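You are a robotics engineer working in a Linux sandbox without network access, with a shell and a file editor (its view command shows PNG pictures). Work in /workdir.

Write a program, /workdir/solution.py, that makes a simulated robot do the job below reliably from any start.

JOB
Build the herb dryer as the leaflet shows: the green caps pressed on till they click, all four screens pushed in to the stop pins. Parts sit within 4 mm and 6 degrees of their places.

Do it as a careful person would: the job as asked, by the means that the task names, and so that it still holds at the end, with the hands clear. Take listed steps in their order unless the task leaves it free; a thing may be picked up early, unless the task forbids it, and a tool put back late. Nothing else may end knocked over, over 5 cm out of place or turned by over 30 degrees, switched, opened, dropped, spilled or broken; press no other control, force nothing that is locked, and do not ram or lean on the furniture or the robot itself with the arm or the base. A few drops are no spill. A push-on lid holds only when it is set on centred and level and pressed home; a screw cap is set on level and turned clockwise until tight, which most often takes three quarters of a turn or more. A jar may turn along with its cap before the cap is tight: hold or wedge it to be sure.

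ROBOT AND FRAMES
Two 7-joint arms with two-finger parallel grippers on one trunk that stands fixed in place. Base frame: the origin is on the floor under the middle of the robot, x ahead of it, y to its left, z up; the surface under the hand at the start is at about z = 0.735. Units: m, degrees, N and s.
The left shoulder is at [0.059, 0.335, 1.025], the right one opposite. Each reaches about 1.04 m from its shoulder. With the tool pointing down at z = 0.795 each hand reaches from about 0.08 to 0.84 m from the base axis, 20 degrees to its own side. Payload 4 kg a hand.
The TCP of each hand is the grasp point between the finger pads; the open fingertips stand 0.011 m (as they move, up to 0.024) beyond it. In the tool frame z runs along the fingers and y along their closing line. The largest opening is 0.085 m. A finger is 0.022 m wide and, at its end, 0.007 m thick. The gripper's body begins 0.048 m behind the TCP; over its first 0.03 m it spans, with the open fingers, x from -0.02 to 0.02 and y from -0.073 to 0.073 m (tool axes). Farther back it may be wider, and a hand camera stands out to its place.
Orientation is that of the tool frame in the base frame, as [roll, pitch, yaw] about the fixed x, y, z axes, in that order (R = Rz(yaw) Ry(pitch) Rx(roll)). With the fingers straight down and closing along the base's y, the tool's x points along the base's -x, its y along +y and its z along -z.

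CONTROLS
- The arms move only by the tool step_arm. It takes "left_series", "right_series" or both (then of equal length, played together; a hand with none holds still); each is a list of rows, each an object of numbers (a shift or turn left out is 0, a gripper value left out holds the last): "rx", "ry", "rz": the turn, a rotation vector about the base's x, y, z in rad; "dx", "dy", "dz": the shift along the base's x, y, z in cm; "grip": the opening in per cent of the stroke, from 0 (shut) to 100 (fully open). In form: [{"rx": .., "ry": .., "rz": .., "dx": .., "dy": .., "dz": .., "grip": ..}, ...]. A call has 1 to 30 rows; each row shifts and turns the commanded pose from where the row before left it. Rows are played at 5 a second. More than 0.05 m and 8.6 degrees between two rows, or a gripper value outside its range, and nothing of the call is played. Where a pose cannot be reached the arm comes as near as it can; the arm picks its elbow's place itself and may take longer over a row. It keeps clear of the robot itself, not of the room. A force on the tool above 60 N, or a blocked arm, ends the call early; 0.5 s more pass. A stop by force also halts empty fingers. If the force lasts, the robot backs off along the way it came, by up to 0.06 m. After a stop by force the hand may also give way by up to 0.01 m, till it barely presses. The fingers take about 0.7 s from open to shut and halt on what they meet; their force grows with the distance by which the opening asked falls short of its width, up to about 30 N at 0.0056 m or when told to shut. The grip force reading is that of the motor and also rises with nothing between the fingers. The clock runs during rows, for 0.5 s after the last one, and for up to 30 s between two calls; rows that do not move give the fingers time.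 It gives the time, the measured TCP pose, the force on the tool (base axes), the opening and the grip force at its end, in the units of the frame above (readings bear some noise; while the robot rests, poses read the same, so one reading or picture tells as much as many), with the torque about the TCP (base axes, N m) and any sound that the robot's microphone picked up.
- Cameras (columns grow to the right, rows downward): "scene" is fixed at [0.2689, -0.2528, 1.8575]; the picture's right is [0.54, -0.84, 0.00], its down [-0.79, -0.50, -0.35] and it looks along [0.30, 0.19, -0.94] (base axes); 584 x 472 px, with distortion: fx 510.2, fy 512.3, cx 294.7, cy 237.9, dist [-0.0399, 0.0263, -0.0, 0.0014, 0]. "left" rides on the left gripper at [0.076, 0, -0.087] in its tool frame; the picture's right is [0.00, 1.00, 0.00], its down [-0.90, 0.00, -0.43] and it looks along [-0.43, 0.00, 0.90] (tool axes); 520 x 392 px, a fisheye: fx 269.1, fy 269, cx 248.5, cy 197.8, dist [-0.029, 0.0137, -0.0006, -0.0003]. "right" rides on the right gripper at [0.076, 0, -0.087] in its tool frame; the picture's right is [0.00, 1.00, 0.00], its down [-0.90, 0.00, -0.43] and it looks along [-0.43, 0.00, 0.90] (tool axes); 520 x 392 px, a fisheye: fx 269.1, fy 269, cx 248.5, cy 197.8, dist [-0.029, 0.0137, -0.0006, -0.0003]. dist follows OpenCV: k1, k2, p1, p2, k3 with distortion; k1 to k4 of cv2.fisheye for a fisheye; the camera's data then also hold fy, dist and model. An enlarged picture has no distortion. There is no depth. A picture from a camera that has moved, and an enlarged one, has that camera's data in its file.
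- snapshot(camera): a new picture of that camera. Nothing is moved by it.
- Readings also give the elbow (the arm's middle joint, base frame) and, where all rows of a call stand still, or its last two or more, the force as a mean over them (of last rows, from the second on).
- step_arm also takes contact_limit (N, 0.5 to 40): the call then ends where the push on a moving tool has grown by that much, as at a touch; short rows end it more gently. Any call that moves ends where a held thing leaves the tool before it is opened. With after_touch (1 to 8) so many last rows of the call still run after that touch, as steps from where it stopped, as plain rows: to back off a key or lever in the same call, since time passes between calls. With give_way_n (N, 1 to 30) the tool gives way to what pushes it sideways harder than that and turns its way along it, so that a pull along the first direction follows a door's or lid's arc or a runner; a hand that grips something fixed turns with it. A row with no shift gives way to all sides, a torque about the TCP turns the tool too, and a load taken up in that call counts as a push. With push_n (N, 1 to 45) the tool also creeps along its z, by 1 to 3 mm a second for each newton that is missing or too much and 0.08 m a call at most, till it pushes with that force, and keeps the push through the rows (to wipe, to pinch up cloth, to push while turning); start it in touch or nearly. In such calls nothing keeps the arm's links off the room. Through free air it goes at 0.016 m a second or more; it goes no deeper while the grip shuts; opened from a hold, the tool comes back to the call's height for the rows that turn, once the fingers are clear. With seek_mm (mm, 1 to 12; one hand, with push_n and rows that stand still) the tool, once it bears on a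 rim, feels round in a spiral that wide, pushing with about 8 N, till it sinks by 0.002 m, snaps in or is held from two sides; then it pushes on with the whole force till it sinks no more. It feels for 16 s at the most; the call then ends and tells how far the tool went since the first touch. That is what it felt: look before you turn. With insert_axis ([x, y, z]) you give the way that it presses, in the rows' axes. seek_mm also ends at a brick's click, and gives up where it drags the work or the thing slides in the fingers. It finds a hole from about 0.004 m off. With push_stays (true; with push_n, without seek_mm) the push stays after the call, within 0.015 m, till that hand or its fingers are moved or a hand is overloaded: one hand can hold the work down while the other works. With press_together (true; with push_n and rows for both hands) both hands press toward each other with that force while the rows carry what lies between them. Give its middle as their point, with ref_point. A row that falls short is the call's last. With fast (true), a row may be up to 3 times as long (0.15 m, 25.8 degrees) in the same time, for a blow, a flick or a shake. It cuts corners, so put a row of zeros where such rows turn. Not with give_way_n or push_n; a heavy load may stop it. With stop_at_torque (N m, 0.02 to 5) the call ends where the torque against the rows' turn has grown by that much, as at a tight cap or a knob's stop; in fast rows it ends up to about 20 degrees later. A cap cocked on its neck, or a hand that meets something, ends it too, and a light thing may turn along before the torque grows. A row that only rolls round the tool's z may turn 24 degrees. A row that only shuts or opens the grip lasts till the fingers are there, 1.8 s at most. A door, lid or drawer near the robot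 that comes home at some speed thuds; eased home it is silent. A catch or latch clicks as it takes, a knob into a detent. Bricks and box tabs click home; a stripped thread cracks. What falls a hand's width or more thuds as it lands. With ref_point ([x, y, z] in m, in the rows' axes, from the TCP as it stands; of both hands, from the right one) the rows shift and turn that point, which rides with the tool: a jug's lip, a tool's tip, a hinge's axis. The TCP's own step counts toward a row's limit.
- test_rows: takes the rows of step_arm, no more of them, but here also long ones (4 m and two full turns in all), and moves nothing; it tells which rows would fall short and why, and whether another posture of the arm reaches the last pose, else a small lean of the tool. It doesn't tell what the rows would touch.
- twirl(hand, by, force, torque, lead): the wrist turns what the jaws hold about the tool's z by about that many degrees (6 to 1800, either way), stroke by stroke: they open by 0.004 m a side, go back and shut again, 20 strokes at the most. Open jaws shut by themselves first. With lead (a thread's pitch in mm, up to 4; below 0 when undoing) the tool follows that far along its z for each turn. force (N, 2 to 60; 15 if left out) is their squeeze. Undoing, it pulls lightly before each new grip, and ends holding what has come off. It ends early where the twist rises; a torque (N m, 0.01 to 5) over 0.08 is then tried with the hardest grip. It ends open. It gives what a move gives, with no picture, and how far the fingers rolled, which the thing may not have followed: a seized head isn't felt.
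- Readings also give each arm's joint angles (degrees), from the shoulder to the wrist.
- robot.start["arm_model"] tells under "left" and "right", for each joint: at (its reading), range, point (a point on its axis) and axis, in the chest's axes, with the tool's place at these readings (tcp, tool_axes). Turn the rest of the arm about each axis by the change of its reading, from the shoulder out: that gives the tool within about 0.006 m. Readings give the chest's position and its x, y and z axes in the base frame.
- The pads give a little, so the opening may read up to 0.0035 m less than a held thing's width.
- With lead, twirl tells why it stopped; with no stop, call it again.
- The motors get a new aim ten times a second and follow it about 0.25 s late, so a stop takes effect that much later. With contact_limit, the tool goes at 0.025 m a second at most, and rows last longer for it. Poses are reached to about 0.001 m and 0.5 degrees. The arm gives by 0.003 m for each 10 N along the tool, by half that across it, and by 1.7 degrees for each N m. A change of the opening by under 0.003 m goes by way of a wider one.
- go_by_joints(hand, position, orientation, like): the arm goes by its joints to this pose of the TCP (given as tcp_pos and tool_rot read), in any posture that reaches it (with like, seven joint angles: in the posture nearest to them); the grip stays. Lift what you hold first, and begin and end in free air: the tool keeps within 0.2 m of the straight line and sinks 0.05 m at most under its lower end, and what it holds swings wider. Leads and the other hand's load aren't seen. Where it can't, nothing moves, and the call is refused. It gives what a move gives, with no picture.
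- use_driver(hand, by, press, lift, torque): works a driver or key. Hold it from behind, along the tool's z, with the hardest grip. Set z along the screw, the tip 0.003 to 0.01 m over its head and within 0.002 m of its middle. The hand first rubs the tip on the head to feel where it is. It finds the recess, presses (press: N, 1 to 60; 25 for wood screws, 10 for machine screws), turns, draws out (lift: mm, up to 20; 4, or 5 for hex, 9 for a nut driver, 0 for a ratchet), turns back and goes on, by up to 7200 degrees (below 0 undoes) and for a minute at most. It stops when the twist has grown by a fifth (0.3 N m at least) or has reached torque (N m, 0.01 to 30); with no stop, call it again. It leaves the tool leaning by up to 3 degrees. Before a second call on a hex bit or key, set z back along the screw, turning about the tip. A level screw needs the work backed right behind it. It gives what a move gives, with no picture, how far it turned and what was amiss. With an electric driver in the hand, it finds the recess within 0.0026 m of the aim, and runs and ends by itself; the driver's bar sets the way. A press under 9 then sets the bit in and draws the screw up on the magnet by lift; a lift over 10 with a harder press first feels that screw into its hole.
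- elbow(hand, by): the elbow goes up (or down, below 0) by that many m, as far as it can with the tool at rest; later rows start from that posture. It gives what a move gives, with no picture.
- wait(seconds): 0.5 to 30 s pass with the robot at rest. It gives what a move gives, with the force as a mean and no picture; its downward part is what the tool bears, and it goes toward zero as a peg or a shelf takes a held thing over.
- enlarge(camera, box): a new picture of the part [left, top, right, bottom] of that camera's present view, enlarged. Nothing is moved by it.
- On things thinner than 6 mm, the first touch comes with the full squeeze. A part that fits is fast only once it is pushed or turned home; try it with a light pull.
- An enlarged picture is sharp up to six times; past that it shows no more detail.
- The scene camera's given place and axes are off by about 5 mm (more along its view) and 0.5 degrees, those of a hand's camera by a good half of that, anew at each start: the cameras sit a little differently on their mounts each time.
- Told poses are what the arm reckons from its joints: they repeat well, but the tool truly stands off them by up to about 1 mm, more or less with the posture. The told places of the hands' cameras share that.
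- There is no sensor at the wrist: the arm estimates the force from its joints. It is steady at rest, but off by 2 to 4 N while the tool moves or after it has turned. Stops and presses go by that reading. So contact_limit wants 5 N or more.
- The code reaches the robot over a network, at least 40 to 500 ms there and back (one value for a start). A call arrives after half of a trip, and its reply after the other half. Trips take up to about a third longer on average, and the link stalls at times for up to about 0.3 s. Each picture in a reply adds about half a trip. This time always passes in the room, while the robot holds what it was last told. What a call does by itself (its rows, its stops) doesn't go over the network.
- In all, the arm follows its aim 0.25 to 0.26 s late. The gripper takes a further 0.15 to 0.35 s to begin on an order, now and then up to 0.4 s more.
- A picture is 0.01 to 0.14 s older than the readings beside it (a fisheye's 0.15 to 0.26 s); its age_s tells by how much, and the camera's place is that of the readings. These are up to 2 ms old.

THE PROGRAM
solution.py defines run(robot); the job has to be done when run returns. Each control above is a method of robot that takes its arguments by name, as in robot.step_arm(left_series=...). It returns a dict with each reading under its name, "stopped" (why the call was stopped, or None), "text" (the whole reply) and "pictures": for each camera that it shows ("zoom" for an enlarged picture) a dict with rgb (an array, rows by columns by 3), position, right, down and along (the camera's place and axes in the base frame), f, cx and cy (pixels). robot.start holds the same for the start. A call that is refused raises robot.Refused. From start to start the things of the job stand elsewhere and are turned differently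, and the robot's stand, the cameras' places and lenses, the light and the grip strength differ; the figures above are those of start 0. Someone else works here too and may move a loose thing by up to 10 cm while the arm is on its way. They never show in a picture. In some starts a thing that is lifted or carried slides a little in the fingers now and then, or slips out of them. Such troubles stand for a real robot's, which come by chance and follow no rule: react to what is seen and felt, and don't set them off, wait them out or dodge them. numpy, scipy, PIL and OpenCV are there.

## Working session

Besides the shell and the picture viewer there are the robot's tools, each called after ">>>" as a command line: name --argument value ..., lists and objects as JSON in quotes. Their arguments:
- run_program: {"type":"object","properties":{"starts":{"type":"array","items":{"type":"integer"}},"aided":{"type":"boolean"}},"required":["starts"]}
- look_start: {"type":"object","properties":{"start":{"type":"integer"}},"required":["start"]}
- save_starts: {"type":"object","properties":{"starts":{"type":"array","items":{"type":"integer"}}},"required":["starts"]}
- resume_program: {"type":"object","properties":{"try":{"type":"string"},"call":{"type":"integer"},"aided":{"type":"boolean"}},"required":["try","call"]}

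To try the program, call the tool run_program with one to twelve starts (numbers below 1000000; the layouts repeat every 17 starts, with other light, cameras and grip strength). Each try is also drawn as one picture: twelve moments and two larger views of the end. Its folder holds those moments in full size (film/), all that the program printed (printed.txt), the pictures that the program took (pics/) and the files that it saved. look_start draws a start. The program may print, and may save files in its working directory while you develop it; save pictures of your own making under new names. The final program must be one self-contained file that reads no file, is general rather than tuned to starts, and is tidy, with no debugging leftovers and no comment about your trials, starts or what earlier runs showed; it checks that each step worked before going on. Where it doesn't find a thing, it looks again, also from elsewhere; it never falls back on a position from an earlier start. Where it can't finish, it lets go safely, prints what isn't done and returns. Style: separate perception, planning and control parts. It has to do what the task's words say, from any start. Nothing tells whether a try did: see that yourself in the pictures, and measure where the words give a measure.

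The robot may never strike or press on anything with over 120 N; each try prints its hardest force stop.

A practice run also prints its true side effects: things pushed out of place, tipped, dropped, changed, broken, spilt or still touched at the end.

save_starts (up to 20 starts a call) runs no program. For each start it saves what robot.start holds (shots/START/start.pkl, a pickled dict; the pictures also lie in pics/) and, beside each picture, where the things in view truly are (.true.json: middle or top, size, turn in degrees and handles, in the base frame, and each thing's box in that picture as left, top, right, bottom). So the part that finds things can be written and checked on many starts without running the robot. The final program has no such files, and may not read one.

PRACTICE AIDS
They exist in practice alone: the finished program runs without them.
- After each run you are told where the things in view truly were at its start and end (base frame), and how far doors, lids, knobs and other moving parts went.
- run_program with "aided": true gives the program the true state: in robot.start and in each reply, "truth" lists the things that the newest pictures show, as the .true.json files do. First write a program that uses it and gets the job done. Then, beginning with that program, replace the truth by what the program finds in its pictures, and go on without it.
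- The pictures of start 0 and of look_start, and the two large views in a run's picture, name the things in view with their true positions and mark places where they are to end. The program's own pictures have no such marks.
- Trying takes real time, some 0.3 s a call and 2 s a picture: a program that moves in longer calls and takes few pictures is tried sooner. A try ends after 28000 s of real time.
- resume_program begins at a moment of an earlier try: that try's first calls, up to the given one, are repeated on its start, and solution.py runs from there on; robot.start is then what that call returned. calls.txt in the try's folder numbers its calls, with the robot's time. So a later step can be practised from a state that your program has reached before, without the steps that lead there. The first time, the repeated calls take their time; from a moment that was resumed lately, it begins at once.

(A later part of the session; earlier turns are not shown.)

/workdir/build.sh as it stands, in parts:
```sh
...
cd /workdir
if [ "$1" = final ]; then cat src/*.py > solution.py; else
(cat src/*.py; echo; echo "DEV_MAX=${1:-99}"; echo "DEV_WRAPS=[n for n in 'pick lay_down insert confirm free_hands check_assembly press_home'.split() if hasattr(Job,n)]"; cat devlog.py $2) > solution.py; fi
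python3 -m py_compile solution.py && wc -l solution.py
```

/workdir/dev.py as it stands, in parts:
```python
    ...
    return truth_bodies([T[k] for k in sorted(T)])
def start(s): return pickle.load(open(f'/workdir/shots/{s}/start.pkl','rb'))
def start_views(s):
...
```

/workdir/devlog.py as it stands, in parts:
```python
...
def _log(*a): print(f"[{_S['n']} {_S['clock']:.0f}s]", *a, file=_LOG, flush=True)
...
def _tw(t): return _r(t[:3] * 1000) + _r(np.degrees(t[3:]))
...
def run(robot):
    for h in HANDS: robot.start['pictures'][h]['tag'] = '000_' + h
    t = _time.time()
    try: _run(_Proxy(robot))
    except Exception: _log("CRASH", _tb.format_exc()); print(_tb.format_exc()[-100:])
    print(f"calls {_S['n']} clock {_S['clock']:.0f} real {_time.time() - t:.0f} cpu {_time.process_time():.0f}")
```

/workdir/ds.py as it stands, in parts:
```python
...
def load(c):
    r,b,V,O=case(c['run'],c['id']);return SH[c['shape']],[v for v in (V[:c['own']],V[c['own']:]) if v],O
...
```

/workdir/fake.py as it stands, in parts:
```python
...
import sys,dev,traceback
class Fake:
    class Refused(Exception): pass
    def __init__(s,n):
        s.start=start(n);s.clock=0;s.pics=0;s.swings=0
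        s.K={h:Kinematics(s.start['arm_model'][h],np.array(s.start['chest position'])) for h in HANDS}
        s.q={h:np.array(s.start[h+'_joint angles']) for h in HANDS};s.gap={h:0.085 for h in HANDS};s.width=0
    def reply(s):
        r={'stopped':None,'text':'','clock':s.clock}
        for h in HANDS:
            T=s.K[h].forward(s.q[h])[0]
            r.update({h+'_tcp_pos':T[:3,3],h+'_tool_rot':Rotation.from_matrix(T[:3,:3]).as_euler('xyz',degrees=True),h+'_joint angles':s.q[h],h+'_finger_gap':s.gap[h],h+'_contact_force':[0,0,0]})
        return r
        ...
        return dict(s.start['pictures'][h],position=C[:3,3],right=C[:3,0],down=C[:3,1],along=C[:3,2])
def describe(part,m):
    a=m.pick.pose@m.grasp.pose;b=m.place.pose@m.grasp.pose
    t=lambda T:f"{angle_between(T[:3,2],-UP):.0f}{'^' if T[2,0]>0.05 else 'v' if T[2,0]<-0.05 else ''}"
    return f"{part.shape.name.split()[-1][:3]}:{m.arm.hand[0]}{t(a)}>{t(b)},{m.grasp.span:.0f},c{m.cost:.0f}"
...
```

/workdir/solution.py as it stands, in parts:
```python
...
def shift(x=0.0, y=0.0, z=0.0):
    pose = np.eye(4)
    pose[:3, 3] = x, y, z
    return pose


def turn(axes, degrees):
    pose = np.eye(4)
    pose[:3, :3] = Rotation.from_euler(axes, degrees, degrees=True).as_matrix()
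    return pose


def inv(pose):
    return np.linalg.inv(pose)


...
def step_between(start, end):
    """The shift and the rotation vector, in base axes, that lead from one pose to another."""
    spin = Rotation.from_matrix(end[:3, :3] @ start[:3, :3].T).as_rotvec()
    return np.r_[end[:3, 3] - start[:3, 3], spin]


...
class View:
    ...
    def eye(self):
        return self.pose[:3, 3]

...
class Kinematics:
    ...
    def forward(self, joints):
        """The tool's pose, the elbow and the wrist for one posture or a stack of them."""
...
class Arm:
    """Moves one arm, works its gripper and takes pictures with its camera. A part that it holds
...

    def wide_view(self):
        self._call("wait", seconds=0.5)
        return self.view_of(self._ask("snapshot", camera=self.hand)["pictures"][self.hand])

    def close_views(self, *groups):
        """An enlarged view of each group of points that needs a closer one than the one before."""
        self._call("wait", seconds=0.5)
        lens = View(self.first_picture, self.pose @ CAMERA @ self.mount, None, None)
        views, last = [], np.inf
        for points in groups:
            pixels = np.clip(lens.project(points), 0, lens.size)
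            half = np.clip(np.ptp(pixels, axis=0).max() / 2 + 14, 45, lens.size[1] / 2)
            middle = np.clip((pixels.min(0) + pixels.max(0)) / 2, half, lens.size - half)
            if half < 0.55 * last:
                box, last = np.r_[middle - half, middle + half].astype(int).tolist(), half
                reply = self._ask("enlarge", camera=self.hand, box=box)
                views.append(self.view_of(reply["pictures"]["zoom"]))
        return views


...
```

View /workdir/runs/021_start53/film.png

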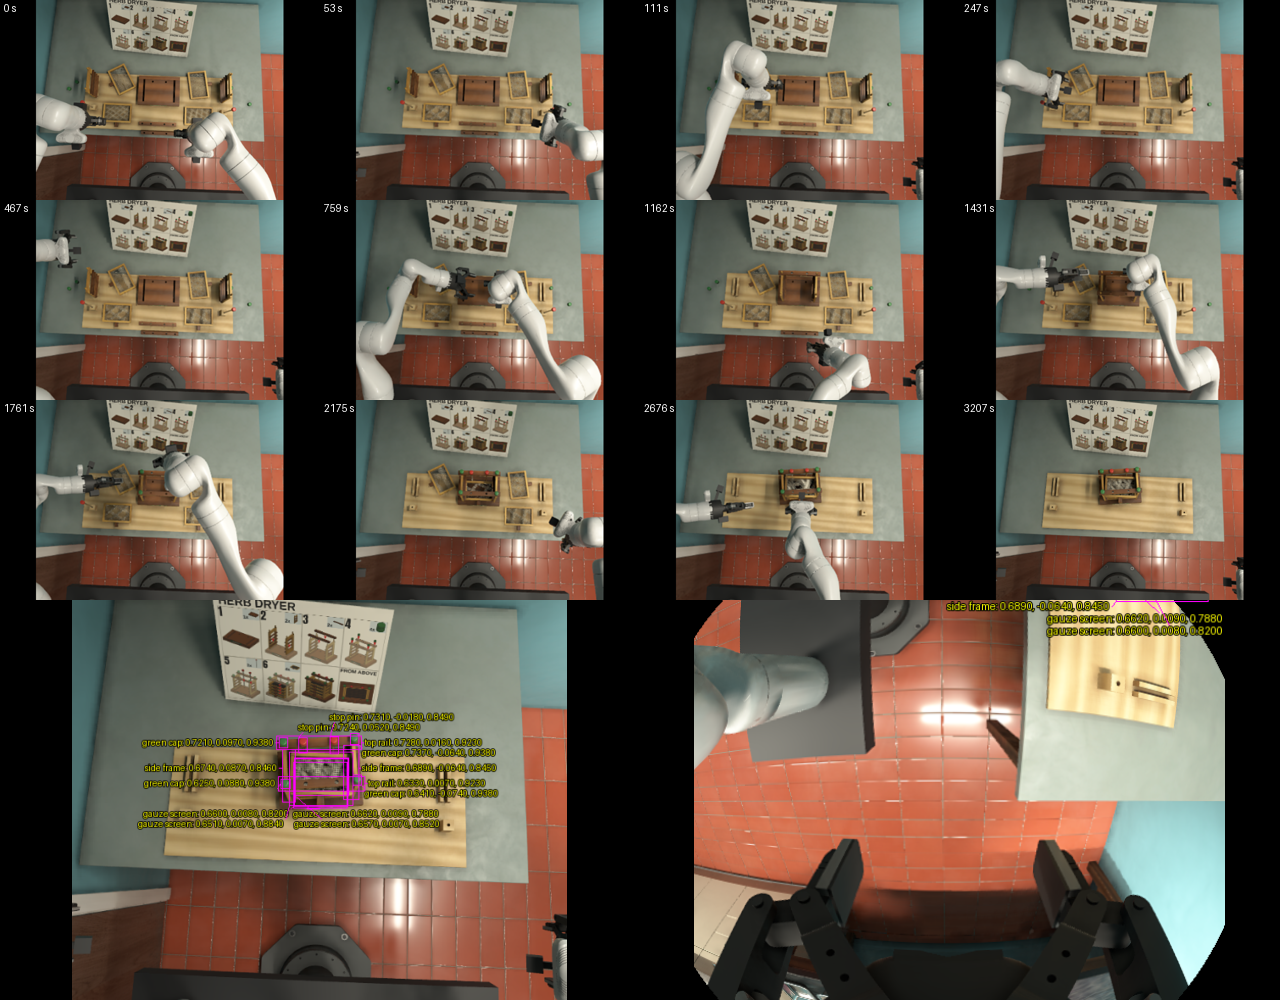

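View /workdir/runs/021_start54/film.png

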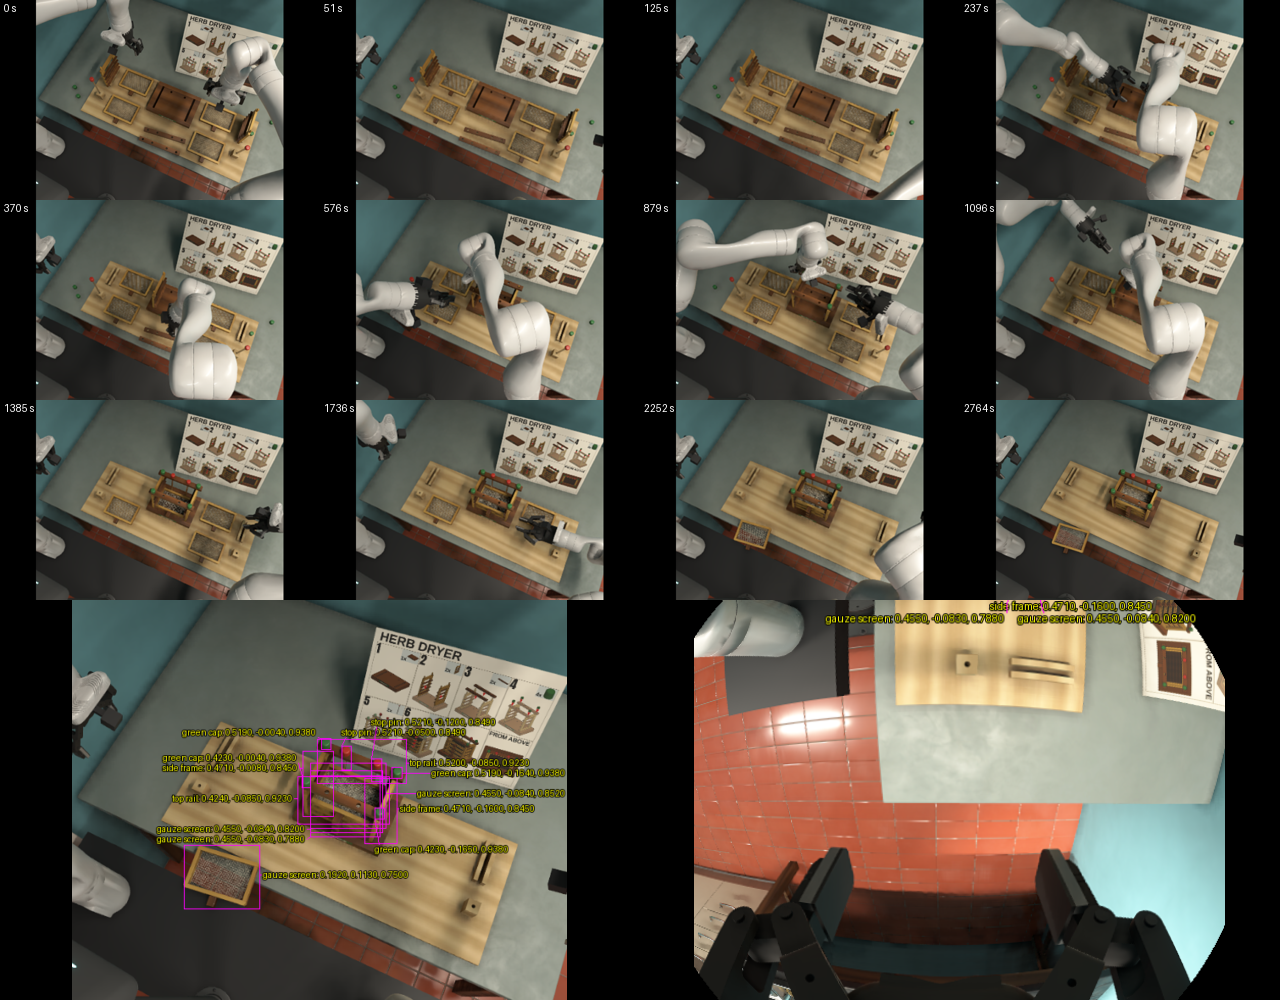

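View /workdir/runs/021_start56/film.png

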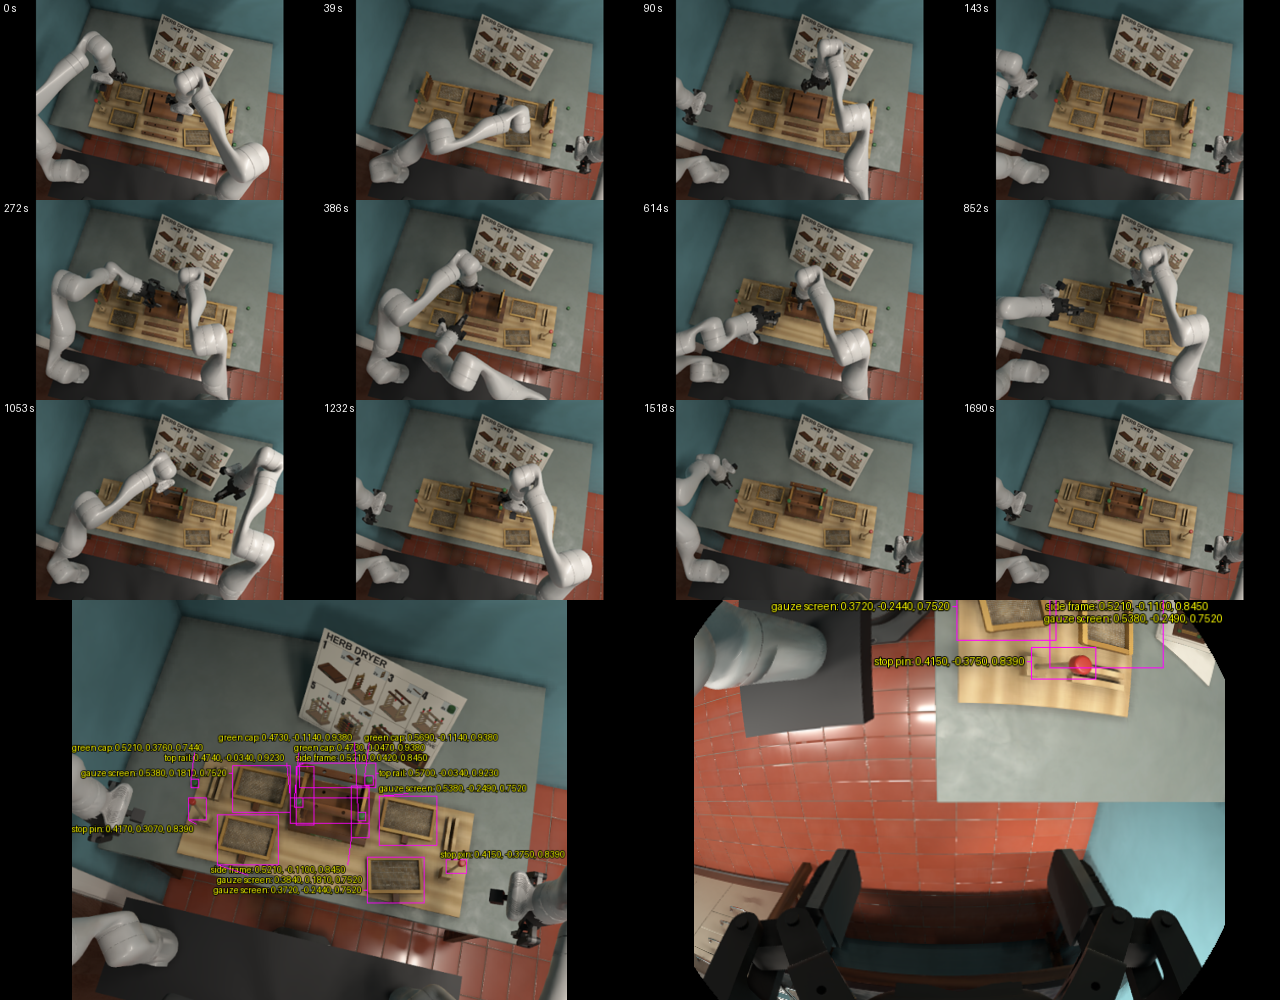

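```bash
cd /workdir && cat ana.py mont.py rep.py; ls runs/021_start56/pics | grep png | sort -n | tail -42 | tr '\n' ' '; echo; awk '{printf "%s:%s ", $1, substr($4,1,4)}' runs/021_start56/calls.txt | tail -c 1200; cat runs/021_start56/pics/$(ls runs/021_start56/pics | grep zoom.json | sort -n | tail -1)
```

```text
import pickle,numpy as np,cv2
from mont import mont
np.set_printoptions(precision=4,suppress=True,linewidth=200)
def load(r):
    L=pickle.load(open(f'runs/{r}/log.pkl','rb'))
    out=[]
    for c,box,rep in L:
        p=dict(rep['pictures']['zoom' if box is not None else c]);p['cam']=c;p['rep']=rep;out.append(p)
    return out
def lab(im,t):
    im=np.ascontiguousarray(im[...,::-1]);cv2.putText(im,str(t),(5,30),0,1,(0,255,255),2);return im
def proj(p,X):
    C=np.array([p['right'],p['down'],p['along']]);v=(X-p['position'])@C.T
    return np.stack([p['f']*v[...,0]/v[...,2]+p['cx'],p['f']*v[...,1]/v[...,2]+p['cy']],-1)
def rect(p,o,u,v,ur,vr,s=4,gamma=0.6,grid=10):
    a=np.arange(ur[0],ur[1],1/s);b=np.arange(vr[1],vr[0],-1/s)
    A,B=np.meshgrid(a,b);X=np.array(o)+A[...,None]*np.array(u)/1e3+B[...,None]*np.array(v)/1e3
    m=proj(p,X).astype(np.float32)
    im=cv2.remap(p['rgb'][...,::-1].copy(),m[...,0],m[...,1],cv2.INTER_CUBIC)
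    im=(255*(im/255.)**gamma).astype(np.uint8);g=im.copy()
    for k in range(int(np.ceil(ur[0]/grid))*grid,ur[1],grid):
        x=int((k-ur[0])*s);cv2.line(g,(x,0),(x,9999),(255,255,0),1)
    for k in range(int(np.ceil(vr[0]/grid))*grid,vr[1],grid):
        y=int((vr[1]-k)*s);cv2.line(g,(0,y),(9999,y),(255,255,0),1)
    im=cv2.addWeighted(im,0.8,g,0.2,0)
    for k in range(int(np.ceil(ur[0]/grid))*grid,ur[1],grid): cv2.putText(im,str(k),(int((k-ur[0])*s)-8,12),0,0.35,(0,255,255),1)
    for k in range(int(np.ceil(vr[0]/grid))*grid,vr[1],grid): cv2.putText(im,str(k),(0,int((vr[1]-k)*s)+4),0,0.35,(0,255,255),1)
    return im
import sys,cv2,numpy as np
def mont(files,out,cols=2,scale=1.0):
    ims=[cv2.imread(f) if isinstance(f,str) else f for f in files]
    ims=[cv2.resize(i,None,fx=scale,fy=scale,interpolation=cv2.INTER_CUBIC if scale>1 else cv2.INTER_AREA) for i in ims]
    h=max(i.shape[0] for i in ims);w=max(i.shape[1] for i in ims)
    rows=(len(ims)+cols-1)//cols
    M=np.zeros((h*rows,w*cols,3),np.uint8)
    for k,i in enumerate(ims):
        M[k//cols*h:k//cols*h+i.shape[0],k%cols*w:k%cols*w+i.shape[1]]=i
        if isinstance(files[k],str): cv2.putText(M,files[k].split('/')[-1],(k%cols*w+3,k//cols*h+12),0,0.4,(0,255,255),1)
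    cv2.imwrite(out,M)
if __name__=='__main__':
    mont(sys.argv[4:],sys.argv[1],int(sys.argv[2]),float(sys.argv[3]))
"""python3 rep.py RUN fitids... -> /tmp/o.png overlays"""
from dev import *
import sys,dev
SH={v.name:v for v in list(vars(dev).values()) if isinstance(v,Shape)}
@functools.lru_cache(None)
def fits(run):
    out={};f=open(f'/workdir/runs/{run}/fits.pkl','rb')
    try:
        while 1: r=pickle.load(f);out[r['id']]=r
    except (EOFError,pickle.UnpicklingError): return out
@functools.lru_cache(None)
def picmap(run):
    calls=[int(l.split()[0]) for l in open(f'/workdir/runs/{run}/calls.txt') if 'snapshot' in l or 'enlarge' in l]
    files=sorted((f for f in glob.glob(f'/workdir/runs/{run}/pics/*.png') if '/000_' not in f),key=lambda f:int(f.split('/')[-1].split('_')[0]))
    return dict(zip(calls,files))
def picfile(run,tag): return f'/workdir/runs/{run}/pics/{tag}.png' if tag.startswith('000_') else picmap(run)[int(tag.split('_')[0])]
def views_of(run,r):
    V=[]
    for tag,meta,pose,hp,gap,bt in r['views']:
        rgb=cv2.imread(picfile(run,tag))[...,::-1]
        v=View(dict(meta,rgb=rgb),pose,Body(gripper(abs(gap)),hp),bt);v.tag=tag;V.append(v)
    return V
def case(run,i):
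    r=fits(run)[i];return r,Body(SH[r['shape']],r['out']),views_of(run,r),[Body(SH[n] if n!='gripper' else gripper(abs(min(r['views'],key=lambda v:np.abs(v[3]-p).sum())[4])),p) for n,p in r['others'] if n!='wall']
def tiles(run,i,size=500,body=None,plain=False,pad=1.15):
    r,b,V,O=case(run,i);b=body or b;out=[]
    for v in V:
        if v.sees(b.surface,O).mean()<0.1: continue
        px=np.clip(v.project(b.surface),0,v.size);c=(px.min(0)+px.max(0))/2;h=np.ptp(px,axis=0).max()/2*pad+8
        s=size/(2*h);im=draw(v,[] if plain else [b],O,s=s)
        im=cv2.warpAffine(im,np.c_[np.eye(2),size/2-c*s],(size,size))
        cv2.putText(im,f"#{i} {v.tag} s{r['support']:.2f}",(4,16),0,0.5,(0,255,255),1);out.append(im)
    return out
if __name__=='__main__':
    T=[t for i in sys.argv[2:] for t in tiles(sys.argv[1],int(i))]
    mont(T,'/tmp/o.png',min(len(T),3 if len(T)!=4 else 2))
624_left.png 627_left.png 636_right.png 639_right.png 646_zoom.png 649_zoom.png 653_zoom.png 658_left.png 661_left.png 669_right.png 672_right.png 679_zoom.png 682_zoom.png 687_zoom.png 693_left.png 696_left.png 703_right.png 706_right.png 713_zoom.png 716_zoom.png 722_zoom.png 727_left.png 730_left.png 737_right.png 740_right.png 747_zoom.png 750_zoom.png 756_zoom.png 761_left.png 764_left.png 771_right.png 774_right.png 781_zoom.png 784_zoom.png 790_zoom.png 795_left.png 798_left.png 805_right.png 808_right.png 815_zoom.png 818_zoom.png 824_zoom.png 
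_b 633:go_b 634:step 635:wait 636:snap 637:go_b 638:wait 639:snap 640:go_b 641:go_b 642:go_b 643:go_b 644:go_b 645:wait 646:snap 647:go_b 648:wait 649:snap 650:go_b 651:go_b 652:go_b 653:go_b 654:go_b 655:wait 656:enla 657:go_b 658:wait 659:enla 660:step 661:go_b 662:go_b 663:wait 664:enla 665:go_b 666:go_b 667:step 668:wait 669:snap 670:go_b 671:wait 672:snap 673:go_b 674:go_b 675:go_b 676:go_b 677:go_b 678:wait 679:snap 680:go_b 681:wait 682:snap 683:go_b 684:go_b 685:go_b 686:go_b 687:go_b 688:wait 689:enla 690:go_b 691:wait 692:enla 693:step 694:go_b 695:go_b 696:wait 697:enla 698:go_b 699:go_b 700:step 701:wait 702:snap 703:go_b 704:wait 705:snap 706:go_b 707:go_b 708:go_b 709:go_b 710:go_b 711:wait 712:snap 713:go_b 714:wait 715:snap 716:go_b 717:go_b 718:go_b 719:go_b 720:go_b 721:wait 722:enla 723:go_b 724:wait 725:enla 726:step 727:go_b 728:go_b 729:wait 730:enla 731:go_b 732:go_b 733:step 734:wait 735:snap 736:go_b 737:wait 738:snap 739:go_b 740:go_b 741:go_b 742:go_b 743:go_b 744:wait 745:snap 746:go_b 747:wait 748:snap 749:go_b 750:go_b 751:go_b 752:go_b 753:go_b 754:wait 755:enla 756:go_b 757:wait 758:enla 759:step 760:go_b 761:go_b 762:wait 763:enla 764:go_b 765:go_b {"position": [0.5225, 0.2656, 0.8683], "right": [-1.0, 0.0044, 0.0024], "down": [0.0049, 0.7592, 0.6509], "along": [0.001, 0.6509, -0.7592], "f": 1519.0, "cx": 274.8, "cy": 223.2, "age_s": 0.247}
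```

```bash
cd /workdir && P=runs/021_start56/pics; python3 mont.py /tmp/o.png 3 0.7 $P/815_zoom.png $P/818_zoom.png $P/824_zoom.png $P/781_zoom.png $P/784_zoom.png $P/790_zoom.png
```

```text
(no output)
```

View /tmp/o.png

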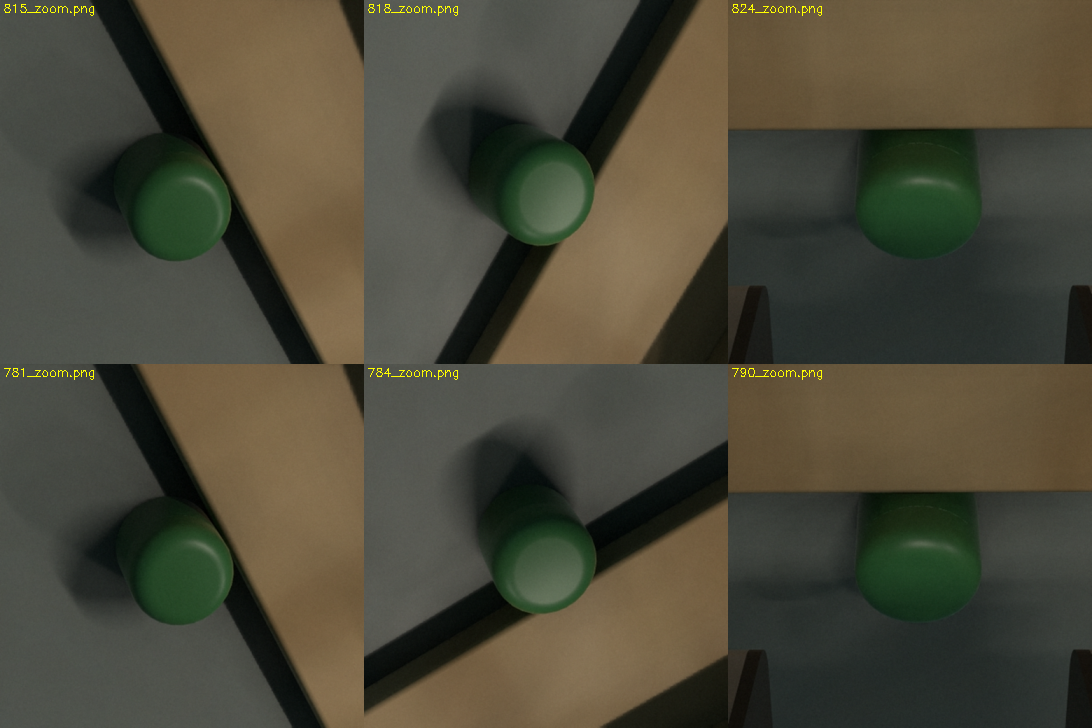

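>>> save_starts --starts '[51,52,53,54,55,56,57,58,59,60,61,62]'

```text
shots/51: start.pkl, pics/000_scene.true.json, pics/000_right.true.json, pics/000_left.true.json
shots/52: start.pkl, pics/000_scene.true.json, pics/000_right.true.json, pics/000_left.true.json
shots/53: start.pkl, pics/000_scene.true.json, pics/000_right.true.json, pics/000_left.true.json
shots/54: start.pkl, pics/000_scene.true.json, pics/000_right.true.json, pics/000_left.true.json
shots/55: start.pkl, pics/000_scene.true.json, pics/000_right.true.json, pics/000_left.true.json
shots/56: start.pkl, pics/000_scene.true.json, pics/000_right.true.json, pics/000_left.true.json
shots/57: start.pkl, pics/000_scene.true.json, pics/000_right.true.json, pics/000_left.true.json
shots/58: start.pkl, pics/000_scene.true.json, pics/000_right.true.json, pics/000_left.true.json
shots/59: start.pkl, pics/000_scene.true.json, pics/000_right.true.json, pics/000_left.true.json
shots/60: start.pkl, pics/000_scene.true.json, pics/000_right.true.json, pics/000_left.true.json
shots/61: start.pkl, pics/000_scene.true.json, pics/000_right.true.json, pics/000_left.true.json
shots/62: start.pkl, pics/000_scene.true.json, pics/000_right.true.json, pics/000_left.true.json
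```

```bash
cd /workdir && cat runs/021_start53/pics/000_left.json; echo; ls runs/021_start53/pics | grep png | sort -n | tr '\n' ' ' | sed 's/.png//g; s/_zoom/z/g; s/_left/L/g; s/_right/R/g'; cat runs/021_start53/pics/1424_left.json; ls runs/021_start53/pics | grep -c true
```

```text
{"position": [0.3959, 0.27, 1.17], "right": [0.0047, 1.0, -0.0044], "down": [0.9048, -0.0024, 0.4259], "along": [0.4259, -0.006, -0.9048], "f": 269.1, "cx": 248.5, "cy": 197.8, "fy": 269.0, "dist": [-0.029, 0.0137, -0.0006, -0.0003], "model": "fisheye", "age_s": 0.195}
000L 000R 000_scene 007z 011z 017z 022z 030z 034z 039z 044z 051R 055R 064L 067L 072L 075L 079L 086R 091R 098z 103z 108L 111L 119R 122R 126R 129R 133R 140L 143L 147z 151z 156L 159L 167R 170R 174R 177R 181R 188L 191L 195z 199z 204L 207L 214R 218R 221R 224R 229R 235L 238L 242z 246z 250L 253L 261R 264R 267z 270z 276z 283z 292z 293z 295z 298z 299z 301z 306z 307z 309z 317z 319z 325z 328z 332z 340z 347z 348z 350z 351z 354z 355z 357z 358z 363z 364z 366z 367z 374z 376z 383z 387z 392z 399z 404z 405z 407z 408z 412z 413z 415z 416z 420z 421z 423z 424z 427z 428z 430z 431z 435z 436z 438z 439z 446z 447z 449z 450z 454z 455z 457z 458z 461z 462z 464z 465z 468z 469z 471z 472z 476z 477z 479z 480z 484z 485z 487z 488z 495z 497z 503z 506z 512z 519z 525z 526z 528z 529z 532z 533z 535z 536z 540z 541z 543z 544z 548z 549z 551z 552z 556z 557z 559z 560z 567z 569z 578z 581z 586z 590R 593R 601L 604L 612z 615z 620z 627z 634z 635z 637z 640z 641z 643z 648z 649z 651z 662z 665z 670z 677z 683z 685z 690z 692z 704z 707z 711z 718z 725z 726z 728z 732z 733z 735z 747z 751z 756z 763z 770z 771z 773z 776z 777z 779z 783z 784z 786z 797z 800z 805z 812z 820z 821z 823z 824z 827z 828z 830z 831z 835z 836z 838z 839z 842z 843z 845z 846z 849z 850z 852z 853z 857z 858z 860z 861z 867z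 869z 876z 879z 883z 890z 897z 898z 900z 901z 904z 905z 907z 908z 912z 913z 915z 916z 919z 920z 922z 923z 926z 927z 929z 930z 935z 936z 938z 944z 946z 953z 956z 963z 970z 977z 979z 983z 985z 989z 991z 998z 1000z 1007z 1012z 1018z 1023z 1026z 1034z 1041z 1049z 1051z 1052z 1055z 1057z 1058z 1063z 1065z 1068z 1070z 1071z 1075z 1077z 1085z 1087z 1093z 1097z 1102z 1106z 1109z 1114z 1121z 1130z 1132z 1133z 1136z 1138z 1139z 1143z 1145z 1146z 1153z 1155z 1162z 1166z 1171z 1181z 1184z 1188z 1195z 1203z 1205z 1206z 1209z 1211z 1215z 1217z 1227z 1229z 1237z 1242z 1246z 1250z 1253z 1260z 1267z 1278z 1280z 1288z 1293z 1297z 1306z 1313z 1323z 1325z 1332z 1336z 1341z 1344z 1348z 1354L 1357L 1366R 1369R 1372R 1375R 1379R 1385L 1388L 1391L 1394L 1401R 1404R 1408R 1411R 1415R 1421L 1424L {"position": [0.4633, 0.296, 1.1585], "right": [-0.4898, 0.8653, -0.1068], "down": [0.7787, 0.4893, 0.3925], "along": [0.392, 0.109, -0.9134], "f": 269.1, "cx": 248.5, "cy": 197.8, "fy": 269.0, "dist": [-0.029, 0.0137, -0.0006, -0.0003], "model": "fisheye", "age_s": 0.21}0
```

```bash
cd /workdir && cat > replay.py <<'E'
"""replays the recorded pictures of a final-build run through the sources: python3 replay.py RUN [maxpic] [srcdir]"""
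import sys,os,glob,json,pickle,time
RUN=sys.argv[1];MAXPIC=int(sys.argv[2]) if len(sys.argv)>2 else 9999;SRC=sys.argv[3] if len(sys.argv)>3 else None
N=int(RUN.split('start')[1]);os.chdir(f'/workdir/runs/{RUN}')
exec(compile(''.join(open(f).read() for f in sorted(glob.glob(SRC+'/*.py'))) if SRC else open('solution.py').read(),'solution.py','exec'))
def start(s): return pickle.load(open(f'/workdir/shots/{s}/start.pkl','rb'))
def told(p):
    T=np.eye(4);T[:3,:3]=Rotation.from_matrix(np.array([p['right'],p['down'],p['along']]).T).as_matrix();T[:3,3]=p['position'];return T
t=open('/workdir/fake.py').read();exec(t[t.index('class Fake'):t.index('def describe')])
FILES=sorted((f for f in glob.glob('pics/*.png') if '/000_' not in f),key=lambda f:int(f[5:].split('_')[0]))
CALLS=[int(l.split()[0]) for l in open('calls.txt') if 'snapshot' in l or 'enlarge' in l]
class Replay(Fake):
    k=0
    def meta(s):
        if s.k>=len(FILES) or int(FILES[s.k][5:].split('_')[0])>MAXPIC: print('END');sys.stdout.flush();os._exit(0)
        return json.load(open(FILES[s.k][:-3]+'json'))
    def pic(s,h):
        p=s.meta();p['rgb']=cv2.imread(FILES[s.k])[...,::-1];_S['n']=CALLS[s.k]-1;s.k+=1;return p
    def sync(s,h,kind):
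        st=s.start;off=inv(shift(*st[h+'_tcp_pos'])@turn('xyz',st[h+'_tool_rot']))@told(st['pictures'][h])
        T=told(s.meta())@inv(off);d=step_between(s.K[h].forward(s.q[h])[0],T)
        _log('  PIC',FILES[s.k][5:-4],h,_tw(d))
        if ('zoom' in FILES[s.k])!=(kind=='close_views'): _log('DIVERGED');print('DIVERGED at',FILES[s.k]);sys.stdout.flush();os._exit(0)
        for it in range(40):
            F=s.K[h].forward(s.q[h]+0.01*np.eye(8,7))[0];J=np.c_[F[:7,:3,3]-F[7,:3,3],Rotation.from_matrix(F[:7,:3,:3]@F[7,:3,:3].T).as_rotvec()].T/0.01
            dq=np.linalg.pinv(J)@step_between(F[7],T);s.q[h]=s.q[h]+dq/max(1,np.abs(dq).max()/10)
R=Replay(N)
DEV_MAX=99;DEV_WRAPS=[n for n in 'pick lay_down insert confirm free_hands check_assembly press_home'.split() if hasattr(Job,n)]
exec(open('/workdir/devlog.py').read())
def _sync(name):
    real=getattr(Arm,name)
    def f(s,*a): R.sync(s.hand,name);return real(s,*a)
    setattr(Arm,name,f)
_sync('close_views');_sync('wide_view')
_grab=Arm.grab
def grab(s,part,width): R.width=width-0.001;_grab(s,part,width)
Arm.grab=grab
if os.path.exists('/workdir/replay_hook.py'): exec(open('/workdir/replay_hook.py').read())
run(R)
E
export OMP_NUM_THREADS=1 OPENBLAS_NUM_THREADS=1; time python3 replay.py 021_start53 280; grep -v "^\S* \S*   >" runs/021_start53/log.txt | grep -v "    fit" | cut -c1-420
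```

```text
right side frame: no grasp brings the side frame to its place
right side frame: no grasp brings the side frame to its place
right side frame: no grasp brings the side frame to its place
right side frame: no grasp brings the side frame to its place
END
[0 0s]   fit #1 base s0.94 (669.5 12.0 769.3)(-0.1 0.3 -0.1) d(-0.6 0.0 -0.7)(-0.1 0.3 -0.1)
[0 0s]   fit #2 base s0.89 (669.4 12.0 769.3)(0.1 -0.4 179.9) d(-0.6 0.0 -0.7)(-0.1 0.4 -0.1)
[0 0s] CALIBRATE 
[3 11s]   PIC 007_zoom left (-0.4 0.1 0.1)(0.0 0.2 -0.3)
[6 15s]   PIC 011_zoom left (-1.5 0.2 0.0)(-0.2 0.3 -0.2)
[10 24s]   PIC 017_zoom left (-0.7 -0.7 0.5)(-0.3 0.1 0.1)
[14 33s]   PIC 022_zoom left (-1.3 0.5 -0.0)(-0.1 0.4 0.0)
[16 34s] CALIBRATE -> left mount (1.2 -1.7 -3.2)(-0.2 -0.0 0.0) base (669.6 16.0 769.6)(0.0 0.0 -0.1)
[16 34s] CALIBRATE 
[20 46s]   PIC 030_zoom right (-13.5 -6.4 -5.7)(8.1 8.5 -28.9)
[23 50s]   PIC 034_zoom right (0.5 0.3 0.4)(-0.1 0.1 -0.1)
[27 57s]   PIC 039_zoom right (0.0 -1.4 -0.4)(-0.2 0.4 0.3)
[31 63s]   PIC 044_zoom right (-0.6 -0.7 -0.9)(0.1 0.2 0.2)
[33 64s] CALIBRATE -> right mount (0.3 0.5 -6.0)(-0.1 -0.2 -0.2) base (670.2 16.4 768.9)(0.0 0.0 0.0)
[33 64s] FREE_HANDS 
[33 64s] SURVEY 
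[36 76s]   PIC 051_right right (0.8 0.2 -0.1)(-0.1 0.1 -0.1)
[39 80s]   PIC 055_right right (-0.1 0.0 0.7)(-0.0 0.1 0.1)
[46 94s]   PIC 064_left left (0.1 -0.2 0.3)(0.2 -0.1 0.2)
[49 98s]   PIC 067_left left (0.1 0.2 0.5)(0.1 0.3 -0.1)
[51 99s] FIND_DRYER 
[51 99s] FIND_DRYER -> (669.9 16.2 769.2)(0.0 0.0 -0.0)
[52 102s]   PIC 072_left left (-0.2 0.1 0.3)(-0.0 0.1 0.2)
[55 105s]   PIC 075_left left (-0.1 0.4 0.5)(-0.1 -0.0 0.0)
[58 108s]   PIC 079_left left (-0.4 0.2 0.1)(0.2 0.0 0.2)
[64 121s]   PIC 086_right right (0.5 -0.5 0.8)(-0.3 0.1 0.2)
[68 127s]   PIC 091_right right (-0.0 0.5 -0.3)(-0.1 0.1 -0.1)
[70 127s] FIND_DRYER 
[70 127s] FIND_DRYER -> (669.9 16.2 769.2)(0.0 0.0 -0.0)
[70 127s] SURVEY -> missing ['side frame', 'screen'] leaflet (883.8 74.6 741.9)(-0.1 31.9 -3.8) frame(680 347 837) pin(563 -325 840) pin(566 355 840) screen(721 228 752) screen(533 229 751) screen(713 -208 753) rail(449 2 747) rail(494 14 752) cap(702 -375 756) cap(620 -476 744) cap(667 504 743) cap(707 466 743)
[70 127s] FIT_PART ===== right side frame
[70 127s] INSPECT 
[74 139s]   PIC 098_zoom left (-1.1 0.8 -0.1)(-0.2 0.2 -0.1)
[78 145s]   PIC 103_zoom left (-1.3 0.1 -0.0)(-0.2 0.3 -0.2)
[80 146s] INSPECT -> (679.4 355.9 744.5)(-1.3 -0.2 179.8)
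[80 146s] NEXT_TRANSFER 
[80 146s] SETBACK in next_transfer no grasp brings the side frame to its place
[80 146s] FREE_HANDS 
[80 146s] SURVEY 
[82 154s]   PIC 108_left left (-0.4 -0.5 0.4)(0.1 0.1 -0.0)
[85 157s]   PIC 111_left left (0.2 0.2 0.1)(0.2 0.2 -0.1)
[92 171s]   PIC 119_right right (0.0 -0.0 0.3)(-0.0 -0.0 -0.2)
[95 175s]   PIC 122_right right (0.4 0.1 0.3)(-0.1 -0.0 0.0)
[97 175s] FIND_DRYER 
[97 175s] FIND_DRYER -> (668.6 13.4 769.2)(0.0 0.0 0.1)
[98 178s]   PIC 126_right right (0.3 -0.3 -0.2)(-0.2 0.1 0.2)
[101 182s]   PIC 129_right right (7.1 27.6 1.6)(-6.1 -0.1 29.4)
[104 185s]   PIC 133_right right (-20.0 -12.5 -14.1)(21.1 25.7 -51.3)
[111 197s]   PIC 140_left left (-1.2 0.5 -0.0)(-0.1 0.2 -0.0)
[114 201s]   PIC 143_left left (0.1 -0.4 0.1)(0.1 0.3 0.1)
[116 202s] FIND_DRYER 
[116 202s] FIND_DRYER -> (668.6 13.4 769.2)(0.0 0.0 0.1)
[116 202s] SURVEY -> missing ['side frame', 'screen'] leaflet (883.8 74.6 741.9)(-0.1 31.9 -3.8) frame(679 347 836) pin(563 -326 840) pin(566 357 841) screen(721 228 752) screen(532 229 752) screen(713 -208 752) rail(450 3 750) rail(494 14 751) cap(703 -375 756) cap(620 -476 744) cap(667 503 743) cap(707 466 743)
[116 202s] FIT_PART ===== right side frame
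[116 202s] INSPECT 
[117 204s]   PIC 147_zoom left (-0.2 0.1 0.4)(-0.0 0.1 -0.1)
[121 212s]   PIC 151_zoom left (-1.8 0.3 0.1)(-0.4 0.4 0.0)
[123 213s] INSPECT -> (679.3 355.6 744.3)(-1.2 -0.2 179.8)
[123 213s] NEXT_TRANSFER 
[123 213s] SETBACK in next_transfer no grasp brings the side frame to its place
[123 213s] FREE_HANDS 
[123 213s] SURVEY 
[125 220s]   PIC 156_left left (-0.1 -0.6 0.4)(0.1 0.1 0.1)
[128 224s]   PIC 159_left left (-0.2 0.3 -0.2)(-0.1 0.2 0.0)
[135 237s]   PIC 167_right right (0.3 -0.1 0.3)(-0.1 -0.2 -0.1)
[138 241s]   PIC 170_right right (0.7 0.2 -0.3)(-0.2 0.0 0.1)
[140 242s] FIND_DRYER 
[140 242s] FIND_DRYER -> (668.6 13.4 769.2)(0.0 0.0 0.1)
[141 245s]   PIC 174_right right (0.1 0.1 0.3)(-0.2 -0.1 0.1)
[144 248s]   PIC 177_right right (7.3 27.7 1.2)(-6.2 -0.2 29.3)
[147 252s]   PIC 181_right right (-20.1 -12.6 -14.7)(20.9 25.6 -51.3)
[154 263s]   PIC 188_left left (-0.8 0.7 -0.5)(0.0 0.1 0.0)
[157 267s]   PIC 191_left left (-0.5 0.3 0.0)(-0.1 0.0 -0.1)
[159 268s] FIND_DRYER 
[159 268s] FIND_DRYER -> (668.6 13.4 769.2)(0.0 0.0 0.1)
[159 268s] SURVEY -> missing ['side frame', 'screen'] leaflet (883.8 74.6 741.9)(-0.1 31.9 -3.8) frame(679 347 836) pin(563 -326 841) pin(566 358 841) screen(721 229 752) screen(533 229 752) screen(713 -208 753) rail(450 3 751) rail(494 14 751) cap(620 -476 744) cap(667 504 743) cap(707 466 742) cap(703 -375 755)
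[159 268s] FIT_PART ===== right side frame
[159 268s] INSPECT 
[160 270s]   PIC 195_zoom left (-0.4 0.1 0.0)(-0.0 0.1 0.1)
[164 278s]   PIC 199_zoom left (-1.9 0.3 0.3)(-0.0 0.3 -0.1)
[166 279s] INSPECT -> (679.3 355.6 744.1)(-1.2 -0.2 179.8)
[166 279s] NEXT_TRANSFER 
[166 279s] SETBACK in next_transfer no grasp brings the side frame to its place
[166 279s] FREE_HANDS 
[166 279s] SURVEY 
[168 286s]   PIC 204_left left (-0.1 -0.6 0.0)(-0.0 0.0 0.2)
[171 290s]   PIC 207_left left (-0.2 0.0 -0.1)(-0.1 0.1 -0.1)
[178 303s]   PIC 214_right right (0.3 -0.5 0.5)(-0.2 0.0 0.2)
[181 307s]   PIC 218_right right (-0.2 0.1 -0.0)(-0.2 0.2 0.2)
[183 308s] FIND_DRYER 
[183 308s] FIND_DRYER -> (668.6 13.4 769.2)(0.0 0.0 0.1)
[184 311s]   PIC 221_right right (-0.1 0.1 -0.1)(0.1 0.0 0.1)
[187 314s]   PIC 224_right right (7.4 27.6 1.5)(-6.2 0.1 29.6)
[190 318s]   PIC 229_right right (-20.3 -13.2 -14.1)(21.1 25.6 -51.1)
[197 330s]   PIC 235_left left (-0.9 0.4 -0.3)(-0.0 0.2 0.0)
[200 334s]   PIC 238_left left (-0.0 0.1 -0.1)(0.1 -0.1 0.2)
[202 334s] FIND_DRYER 
[202 334s] FIND_DRYER -> (668.6 13.4 769.2)(0.0 0.0 0.1)
[202 334s] SURVEY -> missing ['side frame'] leaflet (883.8 74.6 741.9)(-0.1 31.9 -3.8) frame(680 347 836) pin(563 -326 841) pin(566 357 841) screen(721 228 752) screen(533 229 752) screen(713 -208 752) rail(450 3 750) rail(494 14 751) cap(620 -476 744) cap(667 503 743) cap(707 466 742) cap(703 -375 755) screen(532 -200 753)
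[202 334s] FIT_PART ===== right side frame
[202 334s] INSPECT 
[203 337s]   PIC 242_zoom left (-0.5 0.2 -0.0)(-0.2 -0.1 0.3)
[207 344s]   PIC 246_zoom left (-1.9 -0.1 -0.2)(-0.3 0.1 -0.1)
[209 345s] INSPECT -> (679.4 355.6 743.9)(-1.2 -0.2 179.8)
[209 345s] NEXT_TRANSFER 
[209 345s] SETBACK in next_transfer no grasp brings the side frame to its place
[209 345s] FREE_HANDS 
[209 345s] SURVEY 
[211 353s]   PIC 250_left left (0.2 -0.4 0.4)(-0.2 0.1 0.0)
[214 356s]   PIC 253_left left (0.2 0.0 0.6)(0.2 0.2 -0.0)
[221 370s]   PIC 261_right right (0.2 0.1 0.2)(-0.2 -0.3 -0.1)
[224 373s]   PIC 264_right right (-0.0 0.2 0.1)(-0.2 0.1 0.2)
[226 374s] FIND_DRYER 
[226 374s] FIND_DRYER -> (668.6 13.4 769.2)(0.0 0.0 0.1)
[226 374s] SURVEY -> missing [] leaflet (883.8 74.6 741.9)(-0.1 31.9 -3.8) frame(679 347 837) pin(563 -325 841) pin(566 356 841) screen(721 228 753) screen(532 229 752) screen(712 -209 754) rail(450 3 751) rail(495 14 752) cap(620 -476 745) cap(667 503 743) cap(707 466 742) cap(703 -375 756) screen(532 -200 753) frame(678 -318 838)
[226 374s] FIT_PART ===== right side frame
[226 374s] INSPECT 
[227 377s]   PIC 267_zoom right (1.4 -30.2 -19.9)(17.0 17.4 -24.9)
[230 381s]   PIC 270_zoom right (0.9 0.1 0.1)(-0.3 0.0 -0.1)
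[232 382s] INSPECT -> (680.2 -324.0 744.3)(-1.4 0.1 -0.0)
[232 382s] NEXT_TRANSFER 
[232 382s] NEXT_TRANSFER -> right 15v/-180>15v/-180 area473 cost5.9 (-3.7 0.0 163.7)(180.0 15.0 180.0)
[232 382s] PICK 
[235 389s]   PIC 276_zoom right (-0.1 0.5 0.2)(0.1 0.0 0.1)
[237 390s]   fit #174 side frame s0.88 (679.8 -324.0 744.3)(-1.4 0.1 -0.1) d(-0.4 0.1 -0.0)(-0.0 -0.0 -0.1)
[242 398s] MEASURE_LOAD 
real	9m19.583s
user	9m2.447s
sys	0m29.044s
```

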